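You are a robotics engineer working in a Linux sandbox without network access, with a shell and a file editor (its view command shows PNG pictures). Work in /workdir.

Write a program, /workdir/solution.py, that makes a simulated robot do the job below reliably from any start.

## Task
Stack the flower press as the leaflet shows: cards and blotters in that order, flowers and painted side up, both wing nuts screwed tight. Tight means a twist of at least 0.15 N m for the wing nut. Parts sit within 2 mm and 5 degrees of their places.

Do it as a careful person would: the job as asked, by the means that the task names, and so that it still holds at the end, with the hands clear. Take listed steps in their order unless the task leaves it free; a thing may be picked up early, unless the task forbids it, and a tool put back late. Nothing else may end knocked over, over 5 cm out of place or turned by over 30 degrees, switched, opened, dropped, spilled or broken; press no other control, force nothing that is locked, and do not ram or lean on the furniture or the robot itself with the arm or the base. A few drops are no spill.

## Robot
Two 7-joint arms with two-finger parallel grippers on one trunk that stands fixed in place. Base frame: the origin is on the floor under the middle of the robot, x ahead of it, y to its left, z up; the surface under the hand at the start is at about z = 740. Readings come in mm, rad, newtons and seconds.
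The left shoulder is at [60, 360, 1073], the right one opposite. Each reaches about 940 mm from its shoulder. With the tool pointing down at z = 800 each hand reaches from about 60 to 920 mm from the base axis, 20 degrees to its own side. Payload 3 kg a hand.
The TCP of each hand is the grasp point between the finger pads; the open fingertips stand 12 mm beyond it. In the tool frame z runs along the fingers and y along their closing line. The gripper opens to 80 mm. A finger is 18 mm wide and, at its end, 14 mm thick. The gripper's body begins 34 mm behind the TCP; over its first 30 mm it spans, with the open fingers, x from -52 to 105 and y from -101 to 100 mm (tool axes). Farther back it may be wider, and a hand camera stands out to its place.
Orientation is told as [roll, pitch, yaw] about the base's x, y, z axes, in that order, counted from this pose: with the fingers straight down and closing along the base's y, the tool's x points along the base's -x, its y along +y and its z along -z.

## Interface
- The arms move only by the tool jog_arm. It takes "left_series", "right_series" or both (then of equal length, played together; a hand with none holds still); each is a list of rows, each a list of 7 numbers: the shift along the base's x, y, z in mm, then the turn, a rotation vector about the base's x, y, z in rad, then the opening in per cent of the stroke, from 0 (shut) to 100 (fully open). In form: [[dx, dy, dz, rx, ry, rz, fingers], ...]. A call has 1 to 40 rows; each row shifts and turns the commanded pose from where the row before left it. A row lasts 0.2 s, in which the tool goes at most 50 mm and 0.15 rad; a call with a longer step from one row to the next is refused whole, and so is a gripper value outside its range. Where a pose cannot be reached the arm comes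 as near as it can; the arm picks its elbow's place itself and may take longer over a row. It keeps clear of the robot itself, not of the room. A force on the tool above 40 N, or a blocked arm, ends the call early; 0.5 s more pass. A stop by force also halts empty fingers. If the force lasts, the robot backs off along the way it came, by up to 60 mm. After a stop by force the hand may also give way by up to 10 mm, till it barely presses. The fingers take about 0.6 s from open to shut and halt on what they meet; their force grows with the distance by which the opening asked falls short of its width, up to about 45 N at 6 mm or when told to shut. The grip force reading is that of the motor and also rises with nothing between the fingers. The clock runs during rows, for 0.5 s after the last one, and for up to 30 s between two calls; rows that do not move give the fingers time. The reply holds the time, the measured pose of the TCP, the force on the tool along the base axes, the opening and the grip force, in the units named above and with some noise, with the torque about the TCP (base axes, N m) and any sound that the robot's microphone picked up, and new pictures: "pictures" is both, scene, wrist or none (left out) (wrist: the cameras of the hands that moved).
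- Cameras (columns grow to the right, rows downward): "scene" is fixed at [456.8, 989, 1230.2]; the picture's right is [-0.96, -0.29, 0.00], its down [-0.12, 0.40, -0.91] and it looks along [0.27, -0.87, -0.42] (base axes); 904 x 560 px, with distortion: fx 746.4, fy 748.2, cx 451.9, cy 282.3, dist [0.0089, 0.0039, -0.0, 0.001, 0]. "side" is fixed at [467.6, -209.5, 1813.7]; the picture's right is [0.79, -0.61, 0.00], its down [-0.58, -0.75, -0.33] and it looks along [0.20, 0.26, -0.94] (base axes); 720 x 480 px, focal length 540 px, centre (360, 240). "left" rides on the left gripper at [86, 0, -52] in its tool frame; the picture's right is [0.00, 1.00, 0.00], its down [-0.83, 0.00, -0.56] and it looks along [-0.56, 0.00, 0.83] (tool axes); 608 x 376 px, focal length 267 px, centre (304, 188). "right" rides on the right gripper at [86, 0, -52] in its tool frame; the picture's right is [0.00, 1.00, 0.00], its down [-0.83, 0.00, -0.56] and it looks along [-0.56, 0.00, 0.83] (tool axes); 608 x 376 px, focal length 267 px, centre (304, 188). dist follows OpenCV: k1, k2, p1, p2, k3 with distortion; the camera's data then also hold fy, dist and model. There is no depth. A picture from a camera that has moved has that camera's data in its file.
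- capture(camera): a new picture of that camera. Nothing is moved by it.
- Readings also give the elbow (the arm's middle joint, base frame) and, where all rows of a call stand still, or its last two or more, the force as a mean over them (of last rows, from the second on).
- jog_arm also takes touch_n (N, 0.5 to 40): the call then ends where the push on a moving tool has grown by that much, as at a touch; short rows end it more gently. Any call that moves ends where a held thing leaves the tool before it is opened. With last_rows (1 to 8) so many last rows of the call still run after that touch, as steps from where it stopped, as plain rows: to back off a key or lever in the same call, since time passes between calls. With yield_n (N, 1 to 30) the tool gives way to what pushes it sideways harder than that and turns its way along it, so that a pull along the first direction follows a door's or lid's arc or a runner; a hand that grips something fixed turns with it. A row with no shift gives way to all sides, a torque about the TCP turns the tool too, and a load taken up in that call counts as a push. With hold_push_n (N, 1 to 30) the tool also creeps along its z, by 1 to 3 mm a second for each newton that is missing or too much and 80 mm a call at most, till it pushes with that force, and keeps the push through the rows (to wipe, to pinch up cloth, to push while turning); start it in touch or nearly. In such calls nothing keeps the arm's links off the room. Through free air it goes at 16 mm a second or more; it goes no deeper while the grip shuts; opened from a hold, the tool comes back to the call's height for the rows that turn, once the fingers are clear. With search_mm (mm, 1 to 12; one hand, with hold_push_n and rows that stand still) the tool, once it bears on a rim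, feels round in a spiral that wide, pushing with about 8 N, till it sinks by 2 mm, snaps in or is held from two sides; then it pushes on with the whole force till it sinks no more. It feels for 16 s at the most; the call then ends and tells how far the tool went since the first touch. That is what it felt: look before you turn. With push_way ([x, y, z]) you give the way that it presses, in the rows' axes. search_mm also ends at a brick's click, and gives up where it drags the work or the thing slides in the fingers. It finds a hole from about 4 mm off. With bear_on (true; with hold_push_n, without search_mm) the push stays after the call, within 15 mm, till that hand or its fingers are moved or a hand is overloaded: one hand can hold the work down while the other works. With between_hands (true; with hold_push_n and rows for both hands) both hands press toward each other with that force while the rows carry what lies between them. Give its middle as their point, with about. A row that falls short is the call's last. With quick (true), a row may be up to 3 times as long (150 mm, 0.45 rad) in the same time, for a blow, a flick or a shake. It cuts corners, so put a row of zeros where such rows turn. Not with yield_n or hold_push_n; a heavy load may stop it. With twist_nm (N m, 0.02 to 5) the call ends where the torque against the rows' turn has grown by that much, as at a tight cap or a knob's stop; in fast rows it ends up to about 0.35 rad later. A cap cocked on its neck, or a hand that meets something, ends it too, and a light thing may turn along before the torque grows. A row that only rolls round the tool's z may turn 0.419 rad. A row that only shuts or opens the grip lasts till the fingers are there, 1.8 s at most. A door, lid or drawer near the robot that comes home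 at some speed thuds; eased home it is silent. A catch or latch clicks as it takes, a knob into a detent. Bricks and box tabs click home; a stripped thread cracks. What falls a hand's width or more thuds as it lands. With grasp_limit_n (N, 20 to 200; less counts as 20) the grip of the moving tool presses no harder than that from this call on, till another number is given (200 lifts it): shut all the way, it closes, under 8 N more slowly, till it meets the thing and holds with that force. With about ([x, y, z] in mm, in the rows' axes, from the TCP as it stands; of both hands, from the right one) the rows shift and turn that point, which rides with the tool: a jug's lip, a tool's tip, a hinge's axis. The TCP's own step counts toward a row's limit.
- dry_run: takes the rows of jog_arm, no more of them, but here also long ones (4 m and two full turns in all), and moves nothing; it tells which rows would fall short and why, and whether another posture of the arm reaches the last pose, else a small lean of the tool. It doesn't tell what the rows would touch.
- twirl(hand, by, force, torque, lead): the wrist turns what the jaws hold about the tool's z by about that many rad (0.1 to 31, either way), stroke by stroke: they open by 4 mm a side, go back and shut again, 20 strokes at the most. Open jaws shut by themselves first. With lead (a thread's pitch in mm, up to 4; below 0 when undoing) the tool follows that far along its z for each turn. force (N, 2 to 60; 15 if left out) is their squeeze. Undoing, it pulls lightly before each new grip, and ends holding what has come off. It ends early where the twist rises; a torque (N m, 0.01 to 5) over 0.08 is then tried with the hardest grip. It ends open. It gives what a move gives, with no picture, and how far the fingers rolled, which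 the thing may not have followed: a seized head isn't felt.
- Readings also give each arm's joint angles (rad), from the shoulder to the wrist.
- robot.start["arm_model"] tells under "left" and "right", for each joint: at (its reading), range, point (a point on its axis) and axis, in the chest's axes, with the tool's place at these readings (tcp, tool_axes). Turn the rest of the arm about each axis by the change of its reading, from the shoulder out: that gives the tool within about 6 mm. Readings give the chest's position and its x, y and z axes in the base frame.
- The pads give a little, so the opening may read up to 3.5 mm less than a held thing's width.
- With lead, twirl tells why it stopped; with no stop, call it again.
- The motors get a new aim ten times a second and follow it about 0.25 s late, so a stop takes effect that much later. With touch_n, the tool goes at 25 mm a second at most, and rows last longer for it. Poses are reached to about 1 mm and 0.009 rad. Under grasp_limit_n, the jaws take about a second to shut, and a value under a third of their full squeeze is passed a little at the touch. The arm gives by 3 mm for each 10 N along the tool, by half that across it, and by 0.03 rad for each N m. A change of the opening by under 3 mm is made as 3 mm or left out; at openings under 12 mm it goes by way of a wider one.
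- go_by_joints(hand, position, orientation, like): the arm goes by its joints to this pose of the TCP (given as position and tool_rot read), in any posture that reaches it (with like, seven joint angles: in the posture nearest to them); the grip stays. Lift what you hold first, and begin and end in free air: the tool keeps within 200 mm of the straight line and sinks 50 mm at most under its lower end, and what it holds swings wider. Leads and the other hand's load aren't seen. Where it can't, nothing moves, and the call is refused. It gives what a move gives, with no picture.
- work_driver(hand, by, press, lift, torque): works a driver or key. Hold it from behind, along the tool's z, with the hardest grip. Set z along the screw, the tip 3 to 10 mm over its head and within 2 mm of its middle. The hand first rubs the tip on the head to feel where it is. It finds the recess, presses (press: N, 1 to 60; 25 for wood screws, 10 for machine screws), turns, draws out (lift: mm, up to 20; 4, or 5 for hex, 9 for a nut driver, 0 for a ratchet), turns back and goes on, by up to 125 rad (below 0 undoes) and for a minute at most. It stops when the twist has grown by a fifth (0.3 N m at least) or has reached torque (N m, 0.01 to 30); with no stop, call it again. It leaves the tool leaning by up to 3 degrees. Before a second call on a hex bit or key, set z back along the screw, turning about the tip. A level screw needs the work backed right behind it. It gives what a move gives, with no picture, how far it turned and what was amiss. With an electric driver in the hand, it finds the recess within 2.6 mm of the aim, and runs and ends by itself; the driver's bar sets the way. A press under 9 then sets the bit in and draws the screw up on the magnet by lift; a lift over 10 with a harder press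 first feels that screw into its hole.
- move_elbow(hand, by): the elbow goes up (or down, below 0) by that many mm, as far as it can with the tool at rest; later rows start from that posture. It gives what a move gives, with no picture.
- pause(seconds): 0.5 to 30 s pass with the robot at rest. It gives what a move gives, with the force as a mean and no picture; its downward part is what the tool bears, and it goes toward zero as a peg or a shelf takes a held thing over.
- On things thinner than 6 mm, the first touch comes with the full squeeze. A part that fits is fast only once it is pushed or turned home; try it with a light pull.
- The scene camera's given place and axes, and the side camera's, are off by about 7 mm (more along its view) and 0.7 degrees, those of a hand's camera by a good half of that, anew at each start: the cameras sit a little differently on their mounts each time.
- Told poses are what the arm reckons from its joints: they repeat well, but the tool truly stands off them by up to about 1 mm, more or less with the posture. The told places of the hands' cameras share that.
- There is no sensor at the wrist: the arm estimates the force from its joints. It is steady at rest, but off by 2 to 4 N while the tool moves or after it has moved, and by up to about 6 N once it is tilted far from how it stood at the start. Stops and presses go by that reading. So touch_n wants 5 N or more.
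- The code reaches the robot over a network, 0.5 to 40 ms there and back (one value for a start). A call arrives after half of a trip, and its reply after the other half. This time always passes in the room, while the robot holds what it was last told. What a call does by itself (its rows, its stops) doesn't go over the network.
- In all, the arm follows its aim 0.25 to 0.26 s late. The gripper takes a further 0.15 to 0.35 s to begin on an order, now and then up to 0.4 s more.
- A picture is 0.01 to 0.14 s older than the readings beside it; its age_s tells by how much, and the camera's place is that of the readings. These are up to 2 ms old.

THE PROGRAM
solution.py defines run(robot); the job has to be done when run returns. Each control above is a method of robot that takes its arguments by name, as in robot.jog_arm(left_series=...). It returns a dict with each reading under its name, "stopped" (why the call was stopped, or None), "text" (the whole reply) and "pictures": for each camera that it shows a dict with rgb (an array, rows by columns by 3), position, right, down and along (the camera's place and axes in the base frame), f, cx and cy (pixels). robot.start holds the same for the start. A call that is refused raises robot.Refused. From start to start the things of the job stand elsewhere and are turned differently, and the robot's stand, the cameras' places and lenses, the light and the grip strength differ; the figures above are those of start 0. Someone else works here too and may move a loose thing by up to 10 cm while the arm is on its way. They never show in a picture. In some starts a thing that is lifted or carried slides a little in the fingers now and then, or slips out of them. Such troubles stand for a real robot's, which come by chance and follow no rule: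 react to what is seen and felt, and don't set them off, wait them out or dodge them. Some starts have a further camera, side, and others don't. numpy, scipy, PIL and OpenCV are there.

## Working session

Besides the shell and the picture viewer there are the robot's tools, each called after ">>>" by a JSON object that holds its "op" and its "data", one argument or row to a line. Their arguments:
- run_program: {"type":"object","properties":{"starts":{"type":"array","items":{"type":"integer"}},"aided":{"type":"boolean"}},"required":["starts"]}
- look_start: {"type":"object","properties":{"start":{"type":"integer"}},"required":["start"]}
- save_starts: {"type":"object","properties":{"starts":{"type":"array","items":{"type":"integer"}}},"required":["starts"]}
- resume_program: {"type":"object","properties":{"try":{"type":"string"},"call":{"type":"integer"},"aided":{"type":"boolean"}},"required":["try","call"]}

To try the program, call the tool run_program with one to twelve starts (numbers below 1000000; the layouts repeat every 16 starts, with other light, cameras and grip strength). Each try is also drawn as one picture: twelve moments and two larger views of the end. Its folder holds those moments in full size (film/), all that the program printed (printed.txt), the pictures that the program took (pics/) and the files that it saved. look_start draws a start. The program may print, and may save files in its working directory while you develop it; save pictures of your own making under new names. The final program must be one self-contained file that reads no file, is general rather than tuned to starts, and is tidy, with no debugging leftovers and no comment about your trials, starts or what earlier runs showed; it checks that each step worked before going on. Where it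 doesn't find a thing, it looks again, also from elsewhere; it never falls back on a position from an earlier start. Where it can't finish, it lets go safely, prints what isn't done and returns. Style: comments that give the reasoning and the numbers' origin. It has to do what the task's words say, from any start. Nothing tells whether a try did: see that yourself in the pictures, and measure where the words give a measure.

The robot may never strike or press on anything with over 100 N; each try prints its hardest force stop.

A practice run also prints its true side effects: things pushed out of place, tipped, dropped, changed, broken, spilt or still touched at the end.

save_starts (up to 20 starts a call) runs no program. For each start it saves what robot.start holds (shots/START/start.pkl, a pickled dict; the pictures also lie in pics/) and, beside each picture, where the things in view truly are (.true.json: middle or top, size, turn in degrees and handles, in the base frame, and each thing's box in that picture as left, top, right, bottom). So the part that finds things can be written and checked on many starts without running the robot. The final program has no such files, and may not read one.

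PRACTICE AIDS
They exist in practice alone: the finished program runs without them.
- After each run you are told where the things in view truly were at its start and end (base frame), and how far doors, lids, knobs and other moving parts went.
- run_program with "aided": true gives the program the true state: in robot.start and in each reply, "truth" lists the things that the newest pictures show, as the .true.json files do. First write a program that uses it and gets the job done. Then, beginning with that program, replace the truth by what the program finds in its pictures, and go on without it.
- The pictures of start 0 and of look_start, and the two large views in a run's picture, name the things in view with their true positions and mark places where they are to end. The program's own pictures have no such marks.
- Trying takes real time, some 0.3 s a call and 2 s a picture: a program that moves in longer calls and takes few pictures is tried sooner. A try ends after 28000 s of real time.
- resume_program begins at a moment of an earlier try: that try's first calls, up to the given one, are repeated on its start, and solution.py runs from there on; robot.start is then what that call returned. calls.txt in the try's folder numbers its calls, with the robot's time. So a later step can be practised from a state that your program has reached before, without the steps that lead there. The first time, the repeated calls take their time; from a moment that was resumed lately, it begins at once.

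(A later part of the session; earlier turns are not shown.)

```bash
cd /workdir && cat src/e_nuts.py; cat dev/x3.py; cat build.sh; ls runs | tail -20
```

```text
    # ---- the wing nuts

    def may_be_nut(self, spot):
        """Whether a brass-coloured spot is on the table, and not a flower on a sheet."""
        return self.on_table(spot) and not any(
            (abs(into(sheet, spot[:3, 3])[:2]) < (100, 30)).all() for _, sheet in self.sheets)

    def find_nut(self, end):
        """A loose nut's pose, its shape (STANDING or FALLEN), and a view of the table round it."""
        self.nuts.sort(key=lambda nut: apart(nut, self.bolt(end)))
        places = [(*nut[:2, 3], 945) for nut in self.nuts] + list(box((500, 700), (50, 330, -230), (1000,)))
        for x, y, z in places:
            view = self.look_down(self.nearest_arm(pose_at(x, y)), min(x - 10, 760), y, z)
            found = []
            for floor in (TABLE, self.stack_top):  # a nut may have fallen on the top board
                for _, spot in spot_nuts(view, floor):
                    on_press = (abs(into(self.press, spot[:3, 3])[:2]) < (100, 28)).all()
                    if on_press == (floor > TABLE) and self.may_be_nut(spot) and not self.is_fitted(view, spot):
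                        found.append(measure_nut(view, spot))
            found = [fit for fit in found if fit[2] > 0.6]
            self.nuts = [other for other in self.nuts if apart(other, pose_at(x, y)) > 1]
            if found:
                nut, shape, _ = max(found, key=lambda fit: fit[2] - min(apart(fit[0], pose_at(x, y)), 60) / 400)
                self.nuts = [nut] + [other for other in self.nuts if apart(other, nut) > 30]
                return nut, shape, view
        raise Mishap("no loose wing nut is to be seen")

    def is_fitted(self, view, spot):
        """Whether a brass spot is one of the nuts that are on their bolts already."""
        eye = view.eye[:3, 3]
        ray = apply(spot, (0, 0, 9)) - eye
        fitted = (at_height(self.bolt(end), self.stack_top + 10)[:3, 3] for end in self.tight)
        return any(np.linalg.norm(np.cross(ray, nut - eye)) < 18 * np.linalg.norm(ray) for nut in fitted)

    def nut_grasps(self, nut, arms, height=NUT_GRIP, turns=(0,), leans=(0,)):
        """(arm, hand pose) for all grasps of the nut that are in reach and hit nothing."""
        for lean in np.radians(leans):
            for turn in np.radians(turns):
                for arm in sorted(arms, key=lambda arm: arm.stretch(nut)):
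                    ahead = arm.handy(level(nut) @ pose_at(yaw=turn))
                    for hand in (ahead, ahead @ pose_at(yaw=np.pi)):
                        # A leaning hand takes the nut nearer the fingertips, which keeps those off the table.
                        hand = hand @ pose_at(10 * np.sin(lean), z=height + 2 * abs(lean), pitch=lean)
                        if arm.reaches(hand, spare=-12 * abs(lean)) and self.hand_fits(hand):
                            yield arm, hand

    def righting_grasps(self, nut, arms):
        """The same for a fallen nut, taken by its wing tips with the camera leaning down over them."""
        hand = nut @ pose_at(-7.5, z=FALLEN_GRIP + 0.8, pitch=-0.25)
        return [(arm, hand) for arm in sorted(arms, key=lambda arm: arm.stretch(hand))
                if arm.reaches(hand) and self.hand_fits(hand)]

    def perch(self, arm):
        """A hand pose, tipped by 75 degrees, that stands such a nut on the top board; or None.

        Only there is the nut high enough for the hand's body to miss the
        table.  The hand leans sideways to the arm, which lifts the wrist.
        """
        spots = apply(at_height(self.press, self.stack_top), box((0, 20, -20, 40, -40), (0, 14, -14), (0,)))
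        turns = sorted(np.r_[-156:-65:6, 66:127:6], key=lambda turn: abs(turn + 110))  # what the wrist allows
        for turn in np.radians(turns):
            for spot in spots:
                hand = pose_at(*spot, arm.bearing(self.press) + arm.sign * turn)
                hand = hand @ pose_at(6, z=17.5, pitch=np.radians(75))
                if (arm.stretch(hand) < REACH - 15 and self.hand_fits(hand, HAND_BOXES + (FINGER_BOX,))
                        and not self.in_leaflet(apply(hand, (0, 0, WRIST_BACK)), 100)):
                    return hand
        return None

    def room_round(self, nut, views):
        return self.free_room(views, apply(nut, np.r_[circle(22, 0), circle(22, NUT_HEIGHT)]))

    def free_grasp(self, nut, view, opening, grasps):
        """The first of the grasps that leaves room for the open fingers, or (None, None)."""
        room_at = self.room_round(nut, [view])
        return next(((arm, hand) for arm, hand in grasps
                     if nut[2, 3] > TABLE or room_at(finger_points(hand, opening)) > 0), (None, None))

    def stack_hides(self, nut, eye):
        """Whether the stack, or a rim of 12 mm round it, stands between the eye and a nut on the table."""
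        sight = into(at_height(self.press, self.stack_top), np.linspace(eye[:3, 3], apply(nut, (0, 0, 5)), 30))
        return ((abs(sight[:, :2]) < (112, 42)).all(1) & (sight[:, 2] < 0)).any()

    def take_nut(self, arm, nut, shape, hand, opening):
        """Look at the nut from just above the grasp, correct the grasp by that, and grip."""
        self.use(arm)
        arm.opening = 60.0
        self.travel(arm, at_height(hand, TRAVEL_Z))
        if self.hand_fits(shifted(hand, z=36)):
            arm.go(shifted(hand, z=36), 120)
        if not self.stack_hides(nut, arm.pose @ arm.mount):
            seen, overlap = fit_nut(arm.look(), shape, nut)
            print("  take_nut %.2f %.1f" % (overlap, apart(seen, nut)))
            if overlap < 0.45 or apart(seen, nut) > 6:
                raise Mishap("the nut is not where it was")
            hand = seen @ np.linalg.inv(nut) @ hand
        arm.opening = opening
        arm.go(shifted(hand, z=18), 60, within=0.3)
        arm.feel(shifted(arm.pose, z=-18), speed=20 if shape is STANDING else 8)
        arm.grip(30)
        if not 8 < arm.width < 37:
            raise Mishap("the fingers missed the nut")

    def fetch_nut(self, nut, shape, view, wanted):
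        """Shift a nut by any grasp that can be had, to a place where wanted(pose) gives a grasp."""
        turns, leans = (0, 15, -15, 90, 30, -30, 75, -75, 45, -45, 60, -60), (0, 8, -8, 16, 22, 28, 32, 36)
        height = NUT_GRIP if shape is STANDING else FALLEN_GRIP
        arm, hand = self.free_grasp(nut, view, 42, self.nut_grasps(nut, self.arms, height, turns, leans))
        if arm is None:
            raise Mishap("there is no room to take the nut")
        # The closing pads swing wings that are a little off into line, and else pinch their tips.
        off = wrap(yaw_of(hand) - yaw_of(nut), np.pi)
        held = nut @ pose_at(yaw=off if abs(off) < 0.93 else 0.0)
        room_at = self.room_round(nut, [view, self.look_down(arm, 540, (nut[1, 3] + self.press[1, 3]) / 2)])

        def moved(pose, move):
            """The pose after the nut's move: a shift by x, y, z and a turn."""
            return shifted(nut, *move[:3]) @ pose_at(yaw=move[3]) @ np.linalg.inv(nut) @ pose

        def fits(move):
            return (room_at(nut[None, :3, 3] + move[:3]) > 38
                    and arm.reaches(moved(hand, move)) and self.hand_fits(moved(hand, move))
                    and all(any(wanted(moved(held, move + (x, y, 0, yaw))))
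                            for x, y, yaw in box((-8, 8), (-8, 8), (-0.3, 0.3))))

        steps = np.arange(-300, 301, 15.0)
        moves = np.insert(box(steps, steps, (0, 0.8, -0.8)), 2, TABLE - nut[2, 3], axis=1)
        move = next(filter(fits, sorted(moves, key=lambda move: np.hypot(*move[:2]) + 150 * abs(move[3]))), None)
        if move is None:
            raise Mishap("there is no free place for the nut")
        self.take_nut(arm, nut, shape, hand, 42.0)
        hand, way = arm.pose, np.linspace(0, move, 20)
        # Where nothing is in the way it skims the table, so that a slip leaves it standing.
        skim = room_at(nut[:3, 3] + way[:, :3]) > 25 and all(self.hand_fits(moved(hand, step)) for step in way)
        high, there = hand[2, 3] + 5 if skim else TRAVEL_Z, moved(hand, move)
        arm.go(at_height(hand, high), 60)
        arm.go(at_height(there, high), 80)
        arm.go(shifted(there, z=5), 60)
        arm.feel(there, speed=8)
        arm.open(NUT_OPENING)
        arm.rise()
        self.nuts[0] = there

    def right_nut(self, arm, nut, hand):
        """Stand a fallen nut on the top board.

        The hand turns it back to 20 or 25 degrees from upright; it settles on its flange from up to 45.
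        """
        there = self.perch(arm)
        self.take_nut(arm, nut, FALLEN, hand, 42.0)
        arm.rise(880, 60)
        arm.go(at_height(there, 880), 120)
        arm.go(shifted(there, z=12), 60, within=0.8)
        arm.feel(shifted(there, z=-3), speed=6, force=5)
        arm.open(42)
        arm.rise(880)
        self.nuts[0] = there

    def fit_wing_nut(self, end):
        arm = self.nearest_arm(self.bolt(end))
        self.measure_press(arm)
        nut = self.nut_on_bolt(arm, end) if self.lost else None
        if nut is None:
            self.turned = 0.0
            arm = self.bring_nut(end)
            nut = self.nut_on_bolt(arm, end)
        if nut is None:
            raise Mishap("the nut has not stayed on the bolt")
        self.screw_down(arm, nut)

    def bring_nut(self, end):
        """Take a loose nut and start it on the bolt.  Gives the arm that did it."""
        bolt = self.bolt(end)
        arms = [arm for arm in self.arms if arm.stretch(bolt) < REACH - 20] or [self.nearest_arm(bolt)]
        for _ in range(6):
            nut, shape, view = self.find_nut(end)
            if shape is STANDING:
                wanted = partial(self.nut_grasps, arms=arms)
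            else:
                wanted = partial(self.righting_grasps, arms=[arm for arm in self.arms if self.perch(arm) is not None])
            arm, hand = self.free_grasp(nut, view, 24 if shape is STANDING else 42, wanted(nut))
            if arm is None:
                self.fetch_nut(nut, shape, view, wanted)
            elif shape is FALLEN:
                self.right_nut(arm, nut, hand)
            else:
                break
        else:
            raise Mishap("the nut can't be taken squarely")
        self.take_nut(arm, nut, STANDING, hand, 24.0)
        taken, self.lost = arm.pose, True
        try:
            self.start_nut(arm, end)
        except Mishap:
            if arm.opening == 0 and arm.width > 2:  # still in hand: back to where it stood
                self.travel(arm, at_height(taken, TRAVEL_Z), 150)
                arm.go(shifted(taken, z=12), 80)
                arm.feel(taken)
                arm.open(NUT_OPENING)
            self.nuts[0] = arm.pose
            raise
        del self.nuts[0]
        return arm

    def start_nut(self, arm, end):
        """Set the nut in hand on the bolt's tip and give it its first half turn."""
        # From this yaw both wrists can turn half round; the look is across the arm, so it needs no more reach.
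        over = pose_at(*self.bolt(end)[:3, 3], arm.bearing(self.bolt(end)) + np.pi / 2)
        arm.rise(speed=60)
        self.travel(arm, at_height(over, TRAVEL_Z) @ pose_at(-arm.mount[0, 3] - 22), 150)
        view = arm.look()
        top, quality = fit_outline(view, board_outline(TOP), at_height(self.press, self.stack_top), LYING)
        if quality < 0.55 or apart(top, self.press) > 6:
            raise Mishap("the press is not where it was")
        hole = level(top, BOLT_TOP) @ pose_at(end * BOLT_X)
        tip = scan_bolt(view, hole, 7, 1.0, 1.0)
        over[:3, 3] = (hole[:3, 3] + tip) / 2
        # The jaws centre the nut sideways, so it is likelier to be off along the wings.
        for x, y in ((0, 0), (1.4, 0), (-1.4, 0), (0, 1.3), (0, -1.3), (2.8, 0), (-2.8, 0),
                     (1.4, 1.3), (1.4, -1.3), (-1.4, 1.3), (-1.4, -1.3)):
            hand = over @ pose_at(x, y, NUT_GRIP)
            arm.go(shifted(hand, z=6), 60, within=0.3)
            arm.feel(shifted(arm.pose, z=-12.5), speed=6, force=5)
            print("  nut try", x, y, "sunk %.1f" % (hand[2, 3] - arm.pose[2, 3]))
            if hand[2, 3] - arm.pose[2, 3] > 2.4:  # the bore takes the tip 4 mm deep; a miss stays on top
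                break
        else:
            raise Mishap("the nut doesn't go on the bolt")
        self.turn_nut(arm, np.pi, 0.2, push=6)

    def turn_nut(self, arm, angle, step, push, **options):
        """Turn the nut clockwise, pushing down, and let it go.  Says whether it resisted."""
        if push > 10:
            arm.bear_down(push)
        count, start = int(np.ceil(angle / step)), yaw_of(arm.pose)
        stopped = arm.jog([(0, 0, 0, 0, 0, -angle / count)] * count, hold_push_n=push, **options)
        self.turned += (start - yaw_of(arm.pose) + 0.1) % (2 * np.pi) - 0.1
        print("  stroke %.2f" % (self.turned / np.pi), arm.pose[:3, 3].round(1), arm.force, (stopped or "")[:40])
        arm.open(NUT_OPENING)
        if not stopped:  # pushing has left the arm's aim too low, by 0.85 mm for each newton
            arm.jog([(0, 0, 0.85 * push, 0, 0, 0)])
        return "torque" in (stopped or "")

    def nut_on_bolt(self, arm, end):
        """The pose of the nut on this bolt, or None."""
        bolt = self.bolt(end)
        arm.opening = 60.0
        self.travel(arm, pose_at(*bolt[:2, 3], TRAVEL_Z, arm.bearing(bolt) - np.pi / 2) @ pose_at(50))
        nut, overlap = fit_nut(arm.look(), STANDING, at_height(bolt, self.nut_foot), ALL_ROUND[:12])
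        print("  on bolt", into(bolt, nut[:3, 3]).round(1), "%.2f" % overlap, "turned %.1f" % (self.turned / np.pi))
        return nut if overlap > 0.5 and apart(nut, bolt) < 6 else None

    @property
    def nut_foot(self):
        """A nut catches 6 turns, of 1 mm each, over the finished stack."""
        return self.stack_top + max(6.0 - self.turned / (2 * np.pi), 0.0)

    def screw_down(self, arm, nut):
        """Run the nut down in half turns and tighten it.

        Nothing holds the press but its friction on the table, about 0.6, so near
        the seat the hand bears down with 23 N, which holds 0.8 N m, and turns
        slowly till the twist has grown by 0.27 N m.  That is the 0.15 N m asked
        for and the reading's scatter of 0.1 N m.  Short strokes follow, and
        three more of them must end the same way.
        """
        middle, wings, stops = arm.bearing(nut), yaw_of(nut), 0
        while self.turned < 18 * np.pi:
            # The wrist turns from 90 degrees left of the bearing to 90 degrees right of it.
            ahead = (wings - middle + np.radians(70)) % np.pi - np.radians(70)
            hand = pose_at(*nut[:2, 3], self.nut_foot + NUT_GRIP, middle + ahead)
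            arm.opening = NUT_OPENING
            if apart(arm.pose, hand) > 10:
                arm.go(at_height(hand, TRAVEL_Z))
            else:
                arm.roll_back(hand)
            arm.go(hand, 60, within=0.7)
            near_seat = self.turned > 8.3 * np.pi
            arm.grip(200 if near_seat else 30)
            if abs(arm.width - 11.2) > 3:
                raise Mishap("the fingers missed the nut's boss")
            angle, step = (0.5, 0.06) if stops else (min(ahead + np.pi / 2, np.pi), 0.08)
            if near_seat:
                resisted = self.turn_nut(arm, angle, step, push=23, twist_nm=0.27)
            else:
                resisted = self.turn_nut(arm, angle, 0.2, push=6)
            stops = stops + 1 if resisted else max(stops - 1, 0)
            if stops == 4:
                arm.rise()
                return
            wings = yaw_of(arm.pose) + 0.08 * resisted  # a tight nut lags behind the soft pads
        raise Trouble("a wing nut turns without getting tight")

    def leave(self):
        """Let go of whatever is held and take both hands away from the table."""
        if self.busy is not None:
            if self.busy.opening == 0:
                self.let_go()
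            self.park(self.busy)


def run(robot):
    job = Job(robot)
    try:
        job.run()
        print("The press is stacked and both wing nuts are tight.")
    except (Trouble, Mishap, robot.Refused) as why:
        left = [board.name for board in ORDER[len(job.stack) - 1:]] + ["wing nut"] * (2 - len(job.tight))
        print(f"Stopped: {why}.  Not done: {', '.join(left)}.")
    try:
        job.leave()
    except (Mishap, robot.Refused) as why:
        print(f"The hand could not be taken away: {why}.")

import random
_done = set()
def _tr(name):
    T = _R.log[-1][2].get('truth') or []; T = T['things'] if isinstance(T, dict) else T
    p = _R.log[-1][2]
    return T
def _drop(j, arm, target, key):
    if key in _done: return
    _done.add(key)
    f = _rnd.uniform(0.15, 1.0); rows = arm.rows_to(target, 150)
    arm.jog(rows[:max(1, round(f * len(rows)))]); w = arm.width
    arm.open(w + 12); arm.jog(np.zeros((3, 6))); arm.grip(20); _R.capture(camera='scene')
    T = [t for t in _tr('') if key[0] in t['name']]
    t = min(T, key=lambda t: np.hypot(*(np.array(t['centre'][:2]) - arm.pose[:2, 3])) + 500 * (t['centre'][2] < j.stack_top and apart(pose_at(*t['centre']), j.press) < 3), default=None)
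    print('DROP', len(_R.log) - 1, key[0], 'f%.2f' % f, t and (t['centre'], t['yaw'], t['tilt'], 'off press', into(j.press, t['centre'])[:2].round().tolist()))
    raise Mishap('it slipped out of the fingers')
_thread, _start_nut = Job.thread, Job.start_nut
def _t(j, arm, board):
    _drop(j, arm, at_height(arm.handy(j.press) @ np.linalg.inv(j.held), CARRY_Z), (board.name, len(j.stack))); return _thread(j, arm, board)
def _s(j, arm, end):
    arm.rise(speed=60); _drop(j, arm, pose_at(*j.bolt(end)[:2, 3], TRAVEL_Z, arm.bearing(j.bolt(end)) + np.pi / 2), ('nut', end)); return _start_nut(j, arm, end)
Job.thread, Job.start_nut = _t, _s
def _quick(j, arm, nut): arm.rise()
Job.screw_down = _quick
_run0 = _run
def _run(robot):
    global _rnd
    _rnd = random.Random(str(robot.start['left_position']) + _SEED); _done.clear(); _run0(robot)
#!/bin/sh
# ./build.sh [dev]: joins the parts into solution.py
cd /workdir; cat src/a_head.py src/b_vision.py src/c_arm.py src/d_job.py src/e_nuts.py > solution.py
[ "$1" = dev ] && cat dev/tail.py >> solution.py
python3 -m py_compile solution.py && wc -l solution.py
024_start18
024_start22
024_start25
024_start29
025_start29
026_start29
027_start16
027_start18
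027_start25
028_start25
029_start25
030_start25
031_start25
032_start25
033_start25
034_start25
035_start18
035_start19
035_start20
035_start21
```

```bash
cd /workdir && for s in 18 19 20 21; do echo "== $s"; cat runs/035_start$s/printed.txt | cut -c1-200; done; cat dev/mk.py; cat dev/tail.py; ls runs/035_start18
```

```text
== 18
DROP 66 card f0.19 ([545.0, 323.0, 757.0], -69.0, 7, 'off press', [-84.0, 266.0])
Trying again to lay the card: it slipped out of the fingers.
DROP 116 pansy blotter f0.66 ([684.0, 7.0, 758.0], -146.0, 0, 'off press', [-8.0, -70.0])
Trying again to lay the pansy blotter: it slipped out of the fingers.
DROP 173 card f0.30 ([630.0, 281.0, 759.0], -52.0, 3, 'off press', [-7.0, 208.0])
Trying again to lay the card: it slipped out of the fingers.
DROP 222 fern blotter f0.16 ([539.0, -81.0, 755.0], -108.0, 0, 'off press', [-167.0, -128.0])
Trying again to lay the fern blotter: it slipped out of the fingers.
DROP 270 card f0.88 ([681.0, 115.0, 759.0], 11.0, 42, 'off press', [11.0, 36.0])
Trying again to lay the card: it slipped out of the fingers.
Trying again to lay the card: the fingers missed the card.
Trying again to lay the card: the fingers missed the card.
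Trying again to lay the card: the fingers missed the card.
Trying again to lay the card: the fingers missed the card.
Trying again to lay the card: the fingers missed the card.
Trying again to lay the card: the fingers missed the card.
Stopped: could not lay the card.  Not done: card, daisy blotter, card, top board, wing nut, wing nut.
END t=511 calls=335
== 19
DROP 66 card f0.65 ([615.0, 206.0, 749.0], -19.0, 5, 'off press', [-15.0, 89.0])
Trying again to lay the card: it slipped out of the fingers.
DROP 115 pansy blotter f0.58 ([683.0, -13.0, 753.0], -135.0, 26, 'off press', [13.0, -138.0])
Trying again to lay the pansy blotter: it slipped out of the fingers.
Trying again to lay the pansy blotter: the fingers missed the pansy blotter.
Trying again to lay the pansy blotter: the fingers missed the pansy blotter.
Trying again to lay the pansy blotter: the fingers missed the pansy blotter.
Trying again to lay the pansy blotter: the fingers missed the pansy blotter.
Trying again to lay the pansy blotter: the right arm can't get there.
Trying again to lay the pansy blotter: the fingers missed the pansy blotter.
Stopped: could not lay the pansy blotter.  Not done: pansy blotter, card, fern blotter, card, daisy blotter, card, top board, wing nut, wing nut.
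END t=263 calls=163
== 20
DROP 65 card f0.27 ([632.0, 345.0, 753.0], -93.0, 6, 'off press', [214.0, -70.0])
Trying again to lay the card: it slipped out of the fingers.
DROP 114 pansy blotter f0.63 ([713.0, 27.0, 755.0], -66.0, 8, 'off press', [-112.0, -32.0])
Trying again to lay the pansy blotter: it slipped out of the fingers.
DROP 168 card f0.78 ([659.0, 174.0, 758.0], -73.0, 26, 'off press', [45.0, -34.0])
Trying again to lay the card: it slipped out of the fingers.
Trying again to lay the card: the fingers missed the card.
Trying again to lay the card: the fingers missed the card.
DROP 231 fern blotter f0.72 ([628.0, 32.0, 759.0], -80.0, 25, 'off press', [-77.0, 46.0])
Trying again to lay the fern blotter: it slipped out of the fingers.
Trying again to lay the fern blotter: the fingers missed the fern blotter.
Trying again to lay the fern blotter: the fingers missed the fern blotter.
Trying again to lay the fern blotter: the fingers missed the fern blotter.
Trying again to lay the fern blotter: the fingers missed the fern blotter.
DROP 318 card f0.21 ([772.0, 347.0, 756.0], -94.0, 0, 'off press', [166.0, -202.0])
Trying again to lay the card: it slipped out of the fingers.
DROP 358 daisy blotter f0.40 ([697.0, -67.0, 761.0], -90.0, 7, 'off press', [-194.0, 16.0])
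Trying again to lay the daisy blotter: it slipped out of the fingers.
DROP 418 card f0.97 ([643.0, 120.0, 775.0], -69.0, 0, 'off press', [0.0, -0.0])
Trying again to lay the card: it slipped out of the fingers.
DROP 448 top board f0.18 ([780.0, -136.0, 759.0], -92.0, 0, 'off press', [-288.0, -37.0])
Trying again to lay the top board: it slipped out of the fingers.
DROP 535 nut f0.78 ([577.0, 147.0, 746.0], 157.0, 109, 'off press', [47.0, 52.0])
Trying again to screw a wing nut on: it slipped out of the fingers.
DROP 679 nut f0.50 ([647.0, 85.0, 796.0], -9.0, 0, 'off press', [-35.0, 10.0])
Trying again to screw a wing nut on: it slipped out of the fingers.
The press is stacked and both wing nuts are tight.
END t=1100 calls=711
== 21
DROP 50 card f0.81 ([601.0, 197.0, 753.0], -94.0, 22, 'off press', [53.0, 32.0])
Trying again to lay the card: it slipped out of the fingers.
Trying again to lay the card: the fingers missed the card.
Trying again to lay the card: the fingers missed the card.
Trying again to lay the card: the fingers missed the card.
DROP 125 pansy blotter f0.73 ([675.0, 66.0, 757.0], -96.0, 2, 'off press', [-70.0, -55.0])
Trying again to lay the pansy blotter: it slipped out of the fingers.
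Trying again to lay the pansy blotter: the fingers missed the pansy blotter.
DROP 182 card f0.91 ([627.0, 171.0, 786.0], -95.0, 15, 'off press', [29.0, 4.0])
Trying again to lay the card: it slipped out of the fingers.
DROP 233 fern blotter f0.39 ([621.0, 1.0, 777.0], -102.0, 22, 'off press', [-140.0, -8.0])
Trying again to lay the fern blotter: it slipped out of the fingers.
DROP 284 card f0.21 ([685.0, 400.0, 753.0], -92.0, 6, 'off press', [263.0, -31.0])
Trying again to lay the card: it slipped out of the fingers.
DROP 332 daisy blotter f0.76 ([660.0, 86.0, 760.0], -96.0, 46, 'off press', [-52.0, -38.0])
Trying again to lay the daisy blotter: it slipped out of the fingers.
Trying again to lay the daisy blotter: the right arm can't get there.
Trying again to lay the daisy blotter: the right arm can't get there.
Trying again to lay the daisy blotter: the right arm can't get there.
Trying again to lay the daisy blotter: the right arm can't get there.
Trying again to lay the daisy blotter: the right arm can't get there.
Trying again to lay the daisy blotter: the right arm can't get there.
Stopped: could not lay the daisy blotter.  Not done: daisy blotter, card, top board, wing nut, wing nut.
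END t=556 calls=386
# python3 dev/mk.py RUN snap_index experiment.py : solution.py = dev build + the snapshot + the experiment
import pickle,sys,os
os.system('/workdir/build.sh dev')
S=pickle.load(open('/workdir/runs/%s/snaps.pkl'%sys.argv[1],'rb'))[int(sys.argv[2])]
print(S['call'],S['what'])
open('/workdir/solution.py','a').write('\n_SNAP = %r\n'%pickle.dumps(S)+open(sys.argv[3]).read())


# ---- development harness (not part of the final program)
import pickle, traceback, time as _time
_run = run
import builtins
_T = []
def print(*a):
    line = ' '.join(map(str, a)); _T.append(line)
    if not line.startswith(('[', '  ')): builtins.print(line[:400] if 'Traceback' not in line and 'File' not in line else line)
def _ps(p): return None if p is None else '(%.1f,%.1f,%.1f y%.1f t%.1f)' % (*p[:3, 3], np.degrees(yaw_of(p)), np.degrees(tilt_of(p)))
class _Rec:
    def __init__(s, r): s.r = r; s.start = r.start; s.Refused = r.Refused; s.log = [('start', {}, s.strip(r.start))]; s.t = 0
    def strip(s, x):
        x = dict(x); x['pictures'] = {k: {**v, 'rgb': cv2.imencode('.png', v['rgb'])[1] if 0 else None} for k, v in (x.get('pictures') or {}).items()}; return x
    def __getattr__(s, n):
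        def call(**kw):
            x = getattr(s.r, n)(**kw); s.log.append((n, kw, s.strip(x))); s.t = x.get('time_s', s.t); return x
        return call
def _trace(owner, name, fmt):
    f = owner[name] if isinstance(owner, dict) else getattr(owner, name)
    def g(*a, **k):
        r = f(*a, **k); print('[%d t%.0f] %s %s' % (len(_R.log) - 1, _R.t, name, fmt(r, *a))); return r
    owner.__setitem__(name, g) if isinstance(owner, dict) else setattr(owner, name, g)
_G = globals()
_M = {}
_trace(_G, 'calibrate', lambda r, arm, *a: '%s %.2f %s' % (arm.side, r, _M.__setitem__(arm.side, arm.mount) or arm.mount[:3, 3].round(1)))
_trace(_G, 'measure_board', lambda r, v, b, g: '%s %s' % (b.name, _ps(r)))
_trace(_G, 'measure_held', lambda r, v, b, h: '%s was %s' % (_ps(r), _ps(h)))
_trace(_G, 'measure_stack', lambda r, v, b, g: '%s %s %s' % (v.arm.side, b.name, _ps(r)))
_trace(_G, 'measure_nut', lambda r, *a: '%s %s q%.2f' % (_ps(r[0]), 'up' if r[1] is STANDING else 'FALLEN', r[2]))
_trace(Job, 'right_nut', lambda r, j, *a: _ps(j.nuts[-1]))
_trace(Job, 'survey', lambda r, j: 'press %s leaflet %s sheets %d nuts %s' % (j.press is not None and _ps(j.press), j.leaflet is not None and _ps(j.leaflet), len(j.sheets), [n[:2, 3].round().tolist() for n in j.nuts]))
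_trace(Job, 'choose_site', lambda r, *a: r is not None and _ps(r))
_trace(Job, 'draw_in', lambda r, *a: _ps(r))
_trace(Job, 'fetch_nut', lambda r, j, *a: _ps(j.nuts[-1]))
Job.inspect.__defaults__ = (measure_board,)
_S = []; _retry = Job.retry
def _snap(j, what, step, *a):
    import copy
    _S.append(dict(call=len(_R.log) - 1, what=what, busy=j.busy and j.busy.side, arms=[(x.mount, x.opening) for x in j.arms],
                   state=copy.deepcopy({k: v for k, v in vars(j).items() if k not in ('left', 'right', 'arms', 'busy', 'sheets', 'stack')}),
                   sheets=[(b.name, p) for b, p in j.sheets], stack=len(j.stack)))
    print('[%d t%.0f] STEP %s' % (len(_R.log) - 1, _R.t, what))
    return _retry(j, what, step, *a)
Job.retry = _snap
def _restore(robot, S):
    start = dict(robot.start)
    for side in ('left', 'right'):
        r = robot.capture(camera=side); start.setdefault('pictures', {})[side] = r['pictures'][side]
    robot.start = start
    j = Job(robot); vars(j).update(S['state']); j.busy = max(j.arms, key=lambda a: a.pose[0, 3] - abs(a.pose[1, 3]))
    for x, (m, o) in zip(j.arms, S['arms']): x.mount, x.opening = m, o; _M[x.side] = m
    j.sheets = [[[b for b in ORDER if b.name == n][0], p] for n, p in S['sheets']]; j.stack = [BASE, *ORDER][:S['stack']]
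    return j
def run(robot):
    global _R
    _R = _Rec(robot)
    try: _run(_R)
    except Exception: print(traceback.format_exc()[-1500:])
    print('END t=%.0f calls=%d' % (_R.t, len(_R.log)))
    open('trace.txt', 'w').write('\n'.join(_T) + '\n')
    pickle.dump(_R.log, open('log.pkl', 'wb')); pickle.dump(_M, open('mounts.pkl', 'wb')); pickle.dump(_S, open('snaps.pkl', 'wb'))
calls.txt
film
film.png
log.pkl
mounts.pkl
pics
printed.txt
snaps.pkl
solution.py
trace.txt
```

```bash
cd /workdir && ls dev; cat dev/ed.py; for f in dev/x5.py dev/x2.py; do echo "-- $f"; cat $f; done; for s in 18 19 20 21; do echo == $s; grep -n "STEP\|DROP" runs/035_start$s/trace.txt | cut -c1-80 | awk '{printf "%s | ", $0} END {print ""}'; done
```

```text
base.py
calls.py
col.py
e1.py
e2.py
e3.py
e4.py
e5.py
e6.py
e7.py
e8.py
ed.py
events.py
fit0.py
jv.py
links.py
mk.py
mont.py
mounts.pkl
nutlib.py
off.py
rp.py
t_cal.py
t_cal2.py
t_coarse.py
t_col2.py
t_fine.py
t_geo.py
t_held.py
t_ik.py
t_leaf.py
t_lying.py
t_moved.py
t_nut.py
t_nut2.py
t_perch.py
t_rake.py
t_rake2.py
t_room.py
t_stack.py
t_stock.py
t_table.py
t_tone.py
tail.py
v1.py
x1.py
x2.py
x3.py
x4.py
x5.py

def sub(f,a,b,n=1):
    s=open(f).read(); assert s.count(a)>=1,(f,a); assert n==0 or s.count(a)==n,(f,a,s.count(a)); open(f,'w').write(s.replace(a,b))
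def between(f,a,b,new):
    s=open(f).read(); i=s.index(a); j=s.index(b,i); open(f,'w').write(s[:i]+new+s[j:])
H,V,A,J,N,T=['/workdir/'+f for f in ('src/a_head.py','src/b_vision.py','src/c_arm.py','src/d_job.py','src/e_nuts.py','dev/tail.py')]
-- dev/x5.py

def _nut():
    _R.capture(camera='scene')
    T = _R.log[-1][2]['truth']; T = T['things'] if isinstance(T, dict) else T
    return [(t['centre'], t['yaw'], t['tilt']) for t in T if 'nut' in t['name'] and np.hypot(*(np.array(t['centre'][:2]) - _J.bolt(1)[:2, 3])) > 10]
def _wrap(name):
    f = getattr(Arm, name)
    def g(arm, *a, **k):
        r = f(arm, *a, **k)
        if _on: 
            arm.look(); T = _R.log[-1][2]['truth']; T = T['things'] if isinstance(T, dict) else T
            print(name, len(_R.log) - 1, _ps(arm.pose), arm.width, [(t['centre'], t['yaw'], t['tilt']) for t in T if 'nut' in t['name'] and t['centre'][0] < 690])
        return r
    setattr(Arm, name, g)
for _n in ('grip', 'go', 'feel', 'open'): _wrap(_n)
_on = False
_tn = Job.take_nut
def _t(j, *a):
    global _on
    _tn(j, *a); _on = True
Job.take_nut = _t
def _run(robot):
    global _J, _on
    _J = j = _restore(robot, pickle.loads(_SNAP)); j.nuts = [level(j.busy.pose, TABLE)]
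    nut, shape, view = j.find_nut(-1)
    arm, hand = j.free_grasp(nut, view, 42, j.righting_grasps(nut))
    j.right_nut(arm, nut, hand, view)
-- dev/x2.py

def _nut(robot):
    T = robot.log[-1][2]['truth']; T = T['things'] if isinstance(T, dict) else T
    return [t for t in T if 'nut' in t['name'] and t['centre'][2] < 780]
def _run(robot):
    S = pickle.loads(_SNAP); j = _restore(robot, S)
    arm = j.right
    spot = pose_at(690, -40)
    def tip(lean, side, floor=12):
        hand = pose_at(*spot[:2, 3], 0, arm.bearing(spot) + side * np.pi / 2, np.radians(lean))
        hand = shifted(hand, z=TABLE + floor - hand_points(hand)[:, 2].min())
        arm.rise(speed=60)
        j.travel(arm, at_height(hand, 880), 150)
        print('joints', arm.read('joint angles'), arm.read('elbow'), j.hand_fits(hand))
        arm.go(shifted(hand, z=25), 80); t = arm.feel(hand, speed=20)
        print('at', t, _ps(arm.pose), _nut(robot))
        robot.capture(camera='scene')
        arm.open(50); arm.rise(880); print('fell', lean, _nut(robot))
    def first():
        nut, view = j.find_nut(-1)
        _, hand = j.free_grasp(nut, view, 42, [arm], (90,))
        j.take_nut(arm, nut, hand, 42.0); print('width', arm.width)
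        try: tip(75, 1)
        except Mishap: print(_nut(robot)); raise
    j.retry('x', first)
    for lean in (75, 68, 82):
        t = _nut(robot)[0]; v = j.look_down(arm, t['centre'][0] - 10, t['centre'][1], 945); print(_nut(robot))
        break
== 18
4:[31 t53] STEP bring the base within reach | 11:[53 t89] STEP lay the card | 14:DROP 66 card f0.19 ([545.0, 323.0, 757.0], -69.0, 7, 'off press', [-84.0, 266 | 21:[102 t160] STEP lay the pansy blotter | 24:DROP 116 pansy blotter f0.66 ([684.0, 7.0, 758.0], -146.0, 0, 'off press', [- | 32:[159 t241] STEP lay the card | 35:DROP 173 card f0.30 ([630.0, 281.0, 759.0], -52.0, 3, 'off press', [-7.0, 208 | 42:[208 t317] STEP lay the fern blotter | 45:DROP 222 fern blotter f0.16 ([539.0, -81.0, 755.0], -108.0, 0, 'off press', [ | 52:[256 t389] STEP lay the card | 55:DROP 270 card f0.88 ([681.0, 115.0, 759.0], 11.0, 42, 'off press', [11.0, 36. | 
== 19
4:[31 t52] STEP bring the base within reach | 11:[53 t88] STEP lay the card | 14:DROP 66 card f0.65 ([615.0, 206.0, 749.0], -19.0, 5, 'off press', [-15.0, 89. | 21:[101 t160] STEP lay the pansy blotter | 24:DROP 115 pansy blotter f0.58 ([683.0, -13.0, 753.0], -135.0, 26, 'off press', | 
== 20
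4:[31 t51] STEP bring the base within reach | 11:[52 t87] STEP lay the card | 14:DROP 65 card f0.27 ([632.0, 345.0, 753.0], -93.0, 6, 'off press', [214.0, -70 | 21:[100 t156] STEP lay the pansy blotter | 24:DROP 114 pansy blotter f0.63 ([713.0, 27.0, 755.0], -66.0, 8, 'off press', [- | 32:[152 t237] STEP lay the card | 35:DROP 168 card f0.78 ([659.0, 174.0, 758.0], -73.0, 26, 'off press', [45.0, -3 | 46:[217 t335] STEP lay the fern blotter | 49:DROP 231 fern blotter f0.72 ([628.0, 32.0, 759.0], -80.0, 25, 'off press', [- | 65:[304 t462] STEP lay the card | 68:DROP 318 card f0.21 ([772.0, 347.0, 756.0], -94.0, 0, 'off press', [166.0, -2 | 75:[344 t520] STEP lay the daisy blotter | 78:DROP 358 daisy blotter f0.40 ([697.0, -67.0, 761.0], -90.0, 7, 'off press', [ | 85:[395 t592] STEP lay the card | 90:DROP 418 card f0.97 ([643.0, 120.0, 775.0], -69.0, 0, 'off press', [0.0, -0.0 | 93:[422 t638] STEP lay the top board | 99:DROP 448 top board f0.18 ([780.0, -136.0, 759.0], -92.0, 0, 'off press', [-28 | 106:[473 t711] STEP screw a wing nut on | 136:DROP 535 nut f0.78 ([577.0, 147.0, 746.0], 157.0, 109, 'off press', [47.0, 5 | 151:[565 t860] STEP screw a wing nut on | 203:DROP 679 nut f0.50 ([647.0, 85.0, 796.0], -9.0, 0, 'off press', [-35.0, 10.0 | 
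== 21
4:[31 t52] STEP bring the base within reach | 8:[37 t70] STEP lay the card | 11:DROP 50 card f0.81 ([601.0, 197.0, 753.0], -94.0, 22, 'off press', [53.0, 32. | 26:[111 t176] STEP lay the pansy blotter | 29:DROP 125 pansy blotter f0.73 ([675.0, 66.0, 757.0], -96.0, 2, 'off press', [- | 38:[166 t259] STEP lay the card | 41:DROP 182 card f0.91 ([627.0, 171.0, 786.0], -95.0, 15, 'off press', [29.0, 4. | 49:[219 t336] STEP lay the fern blotter | 52:DROP 233 fern blotter f0.39 ([621.0, 1.0, 777.0], -102.0, 22, 'off press', [- | 60:[270 t405] STEP lay the card | 63:DROP 284 card f0.21 ([685.0, 400.0, 753.0], -92.0, 6, 'off press', [263.0, -3 | 70:[318 t474] STEP lay the daisy blotter | 73:DROP 332 daisy blotter f0.76 ([660.0, 86.0, 760.0], -96.0, 46, 'off press', [ | 
```

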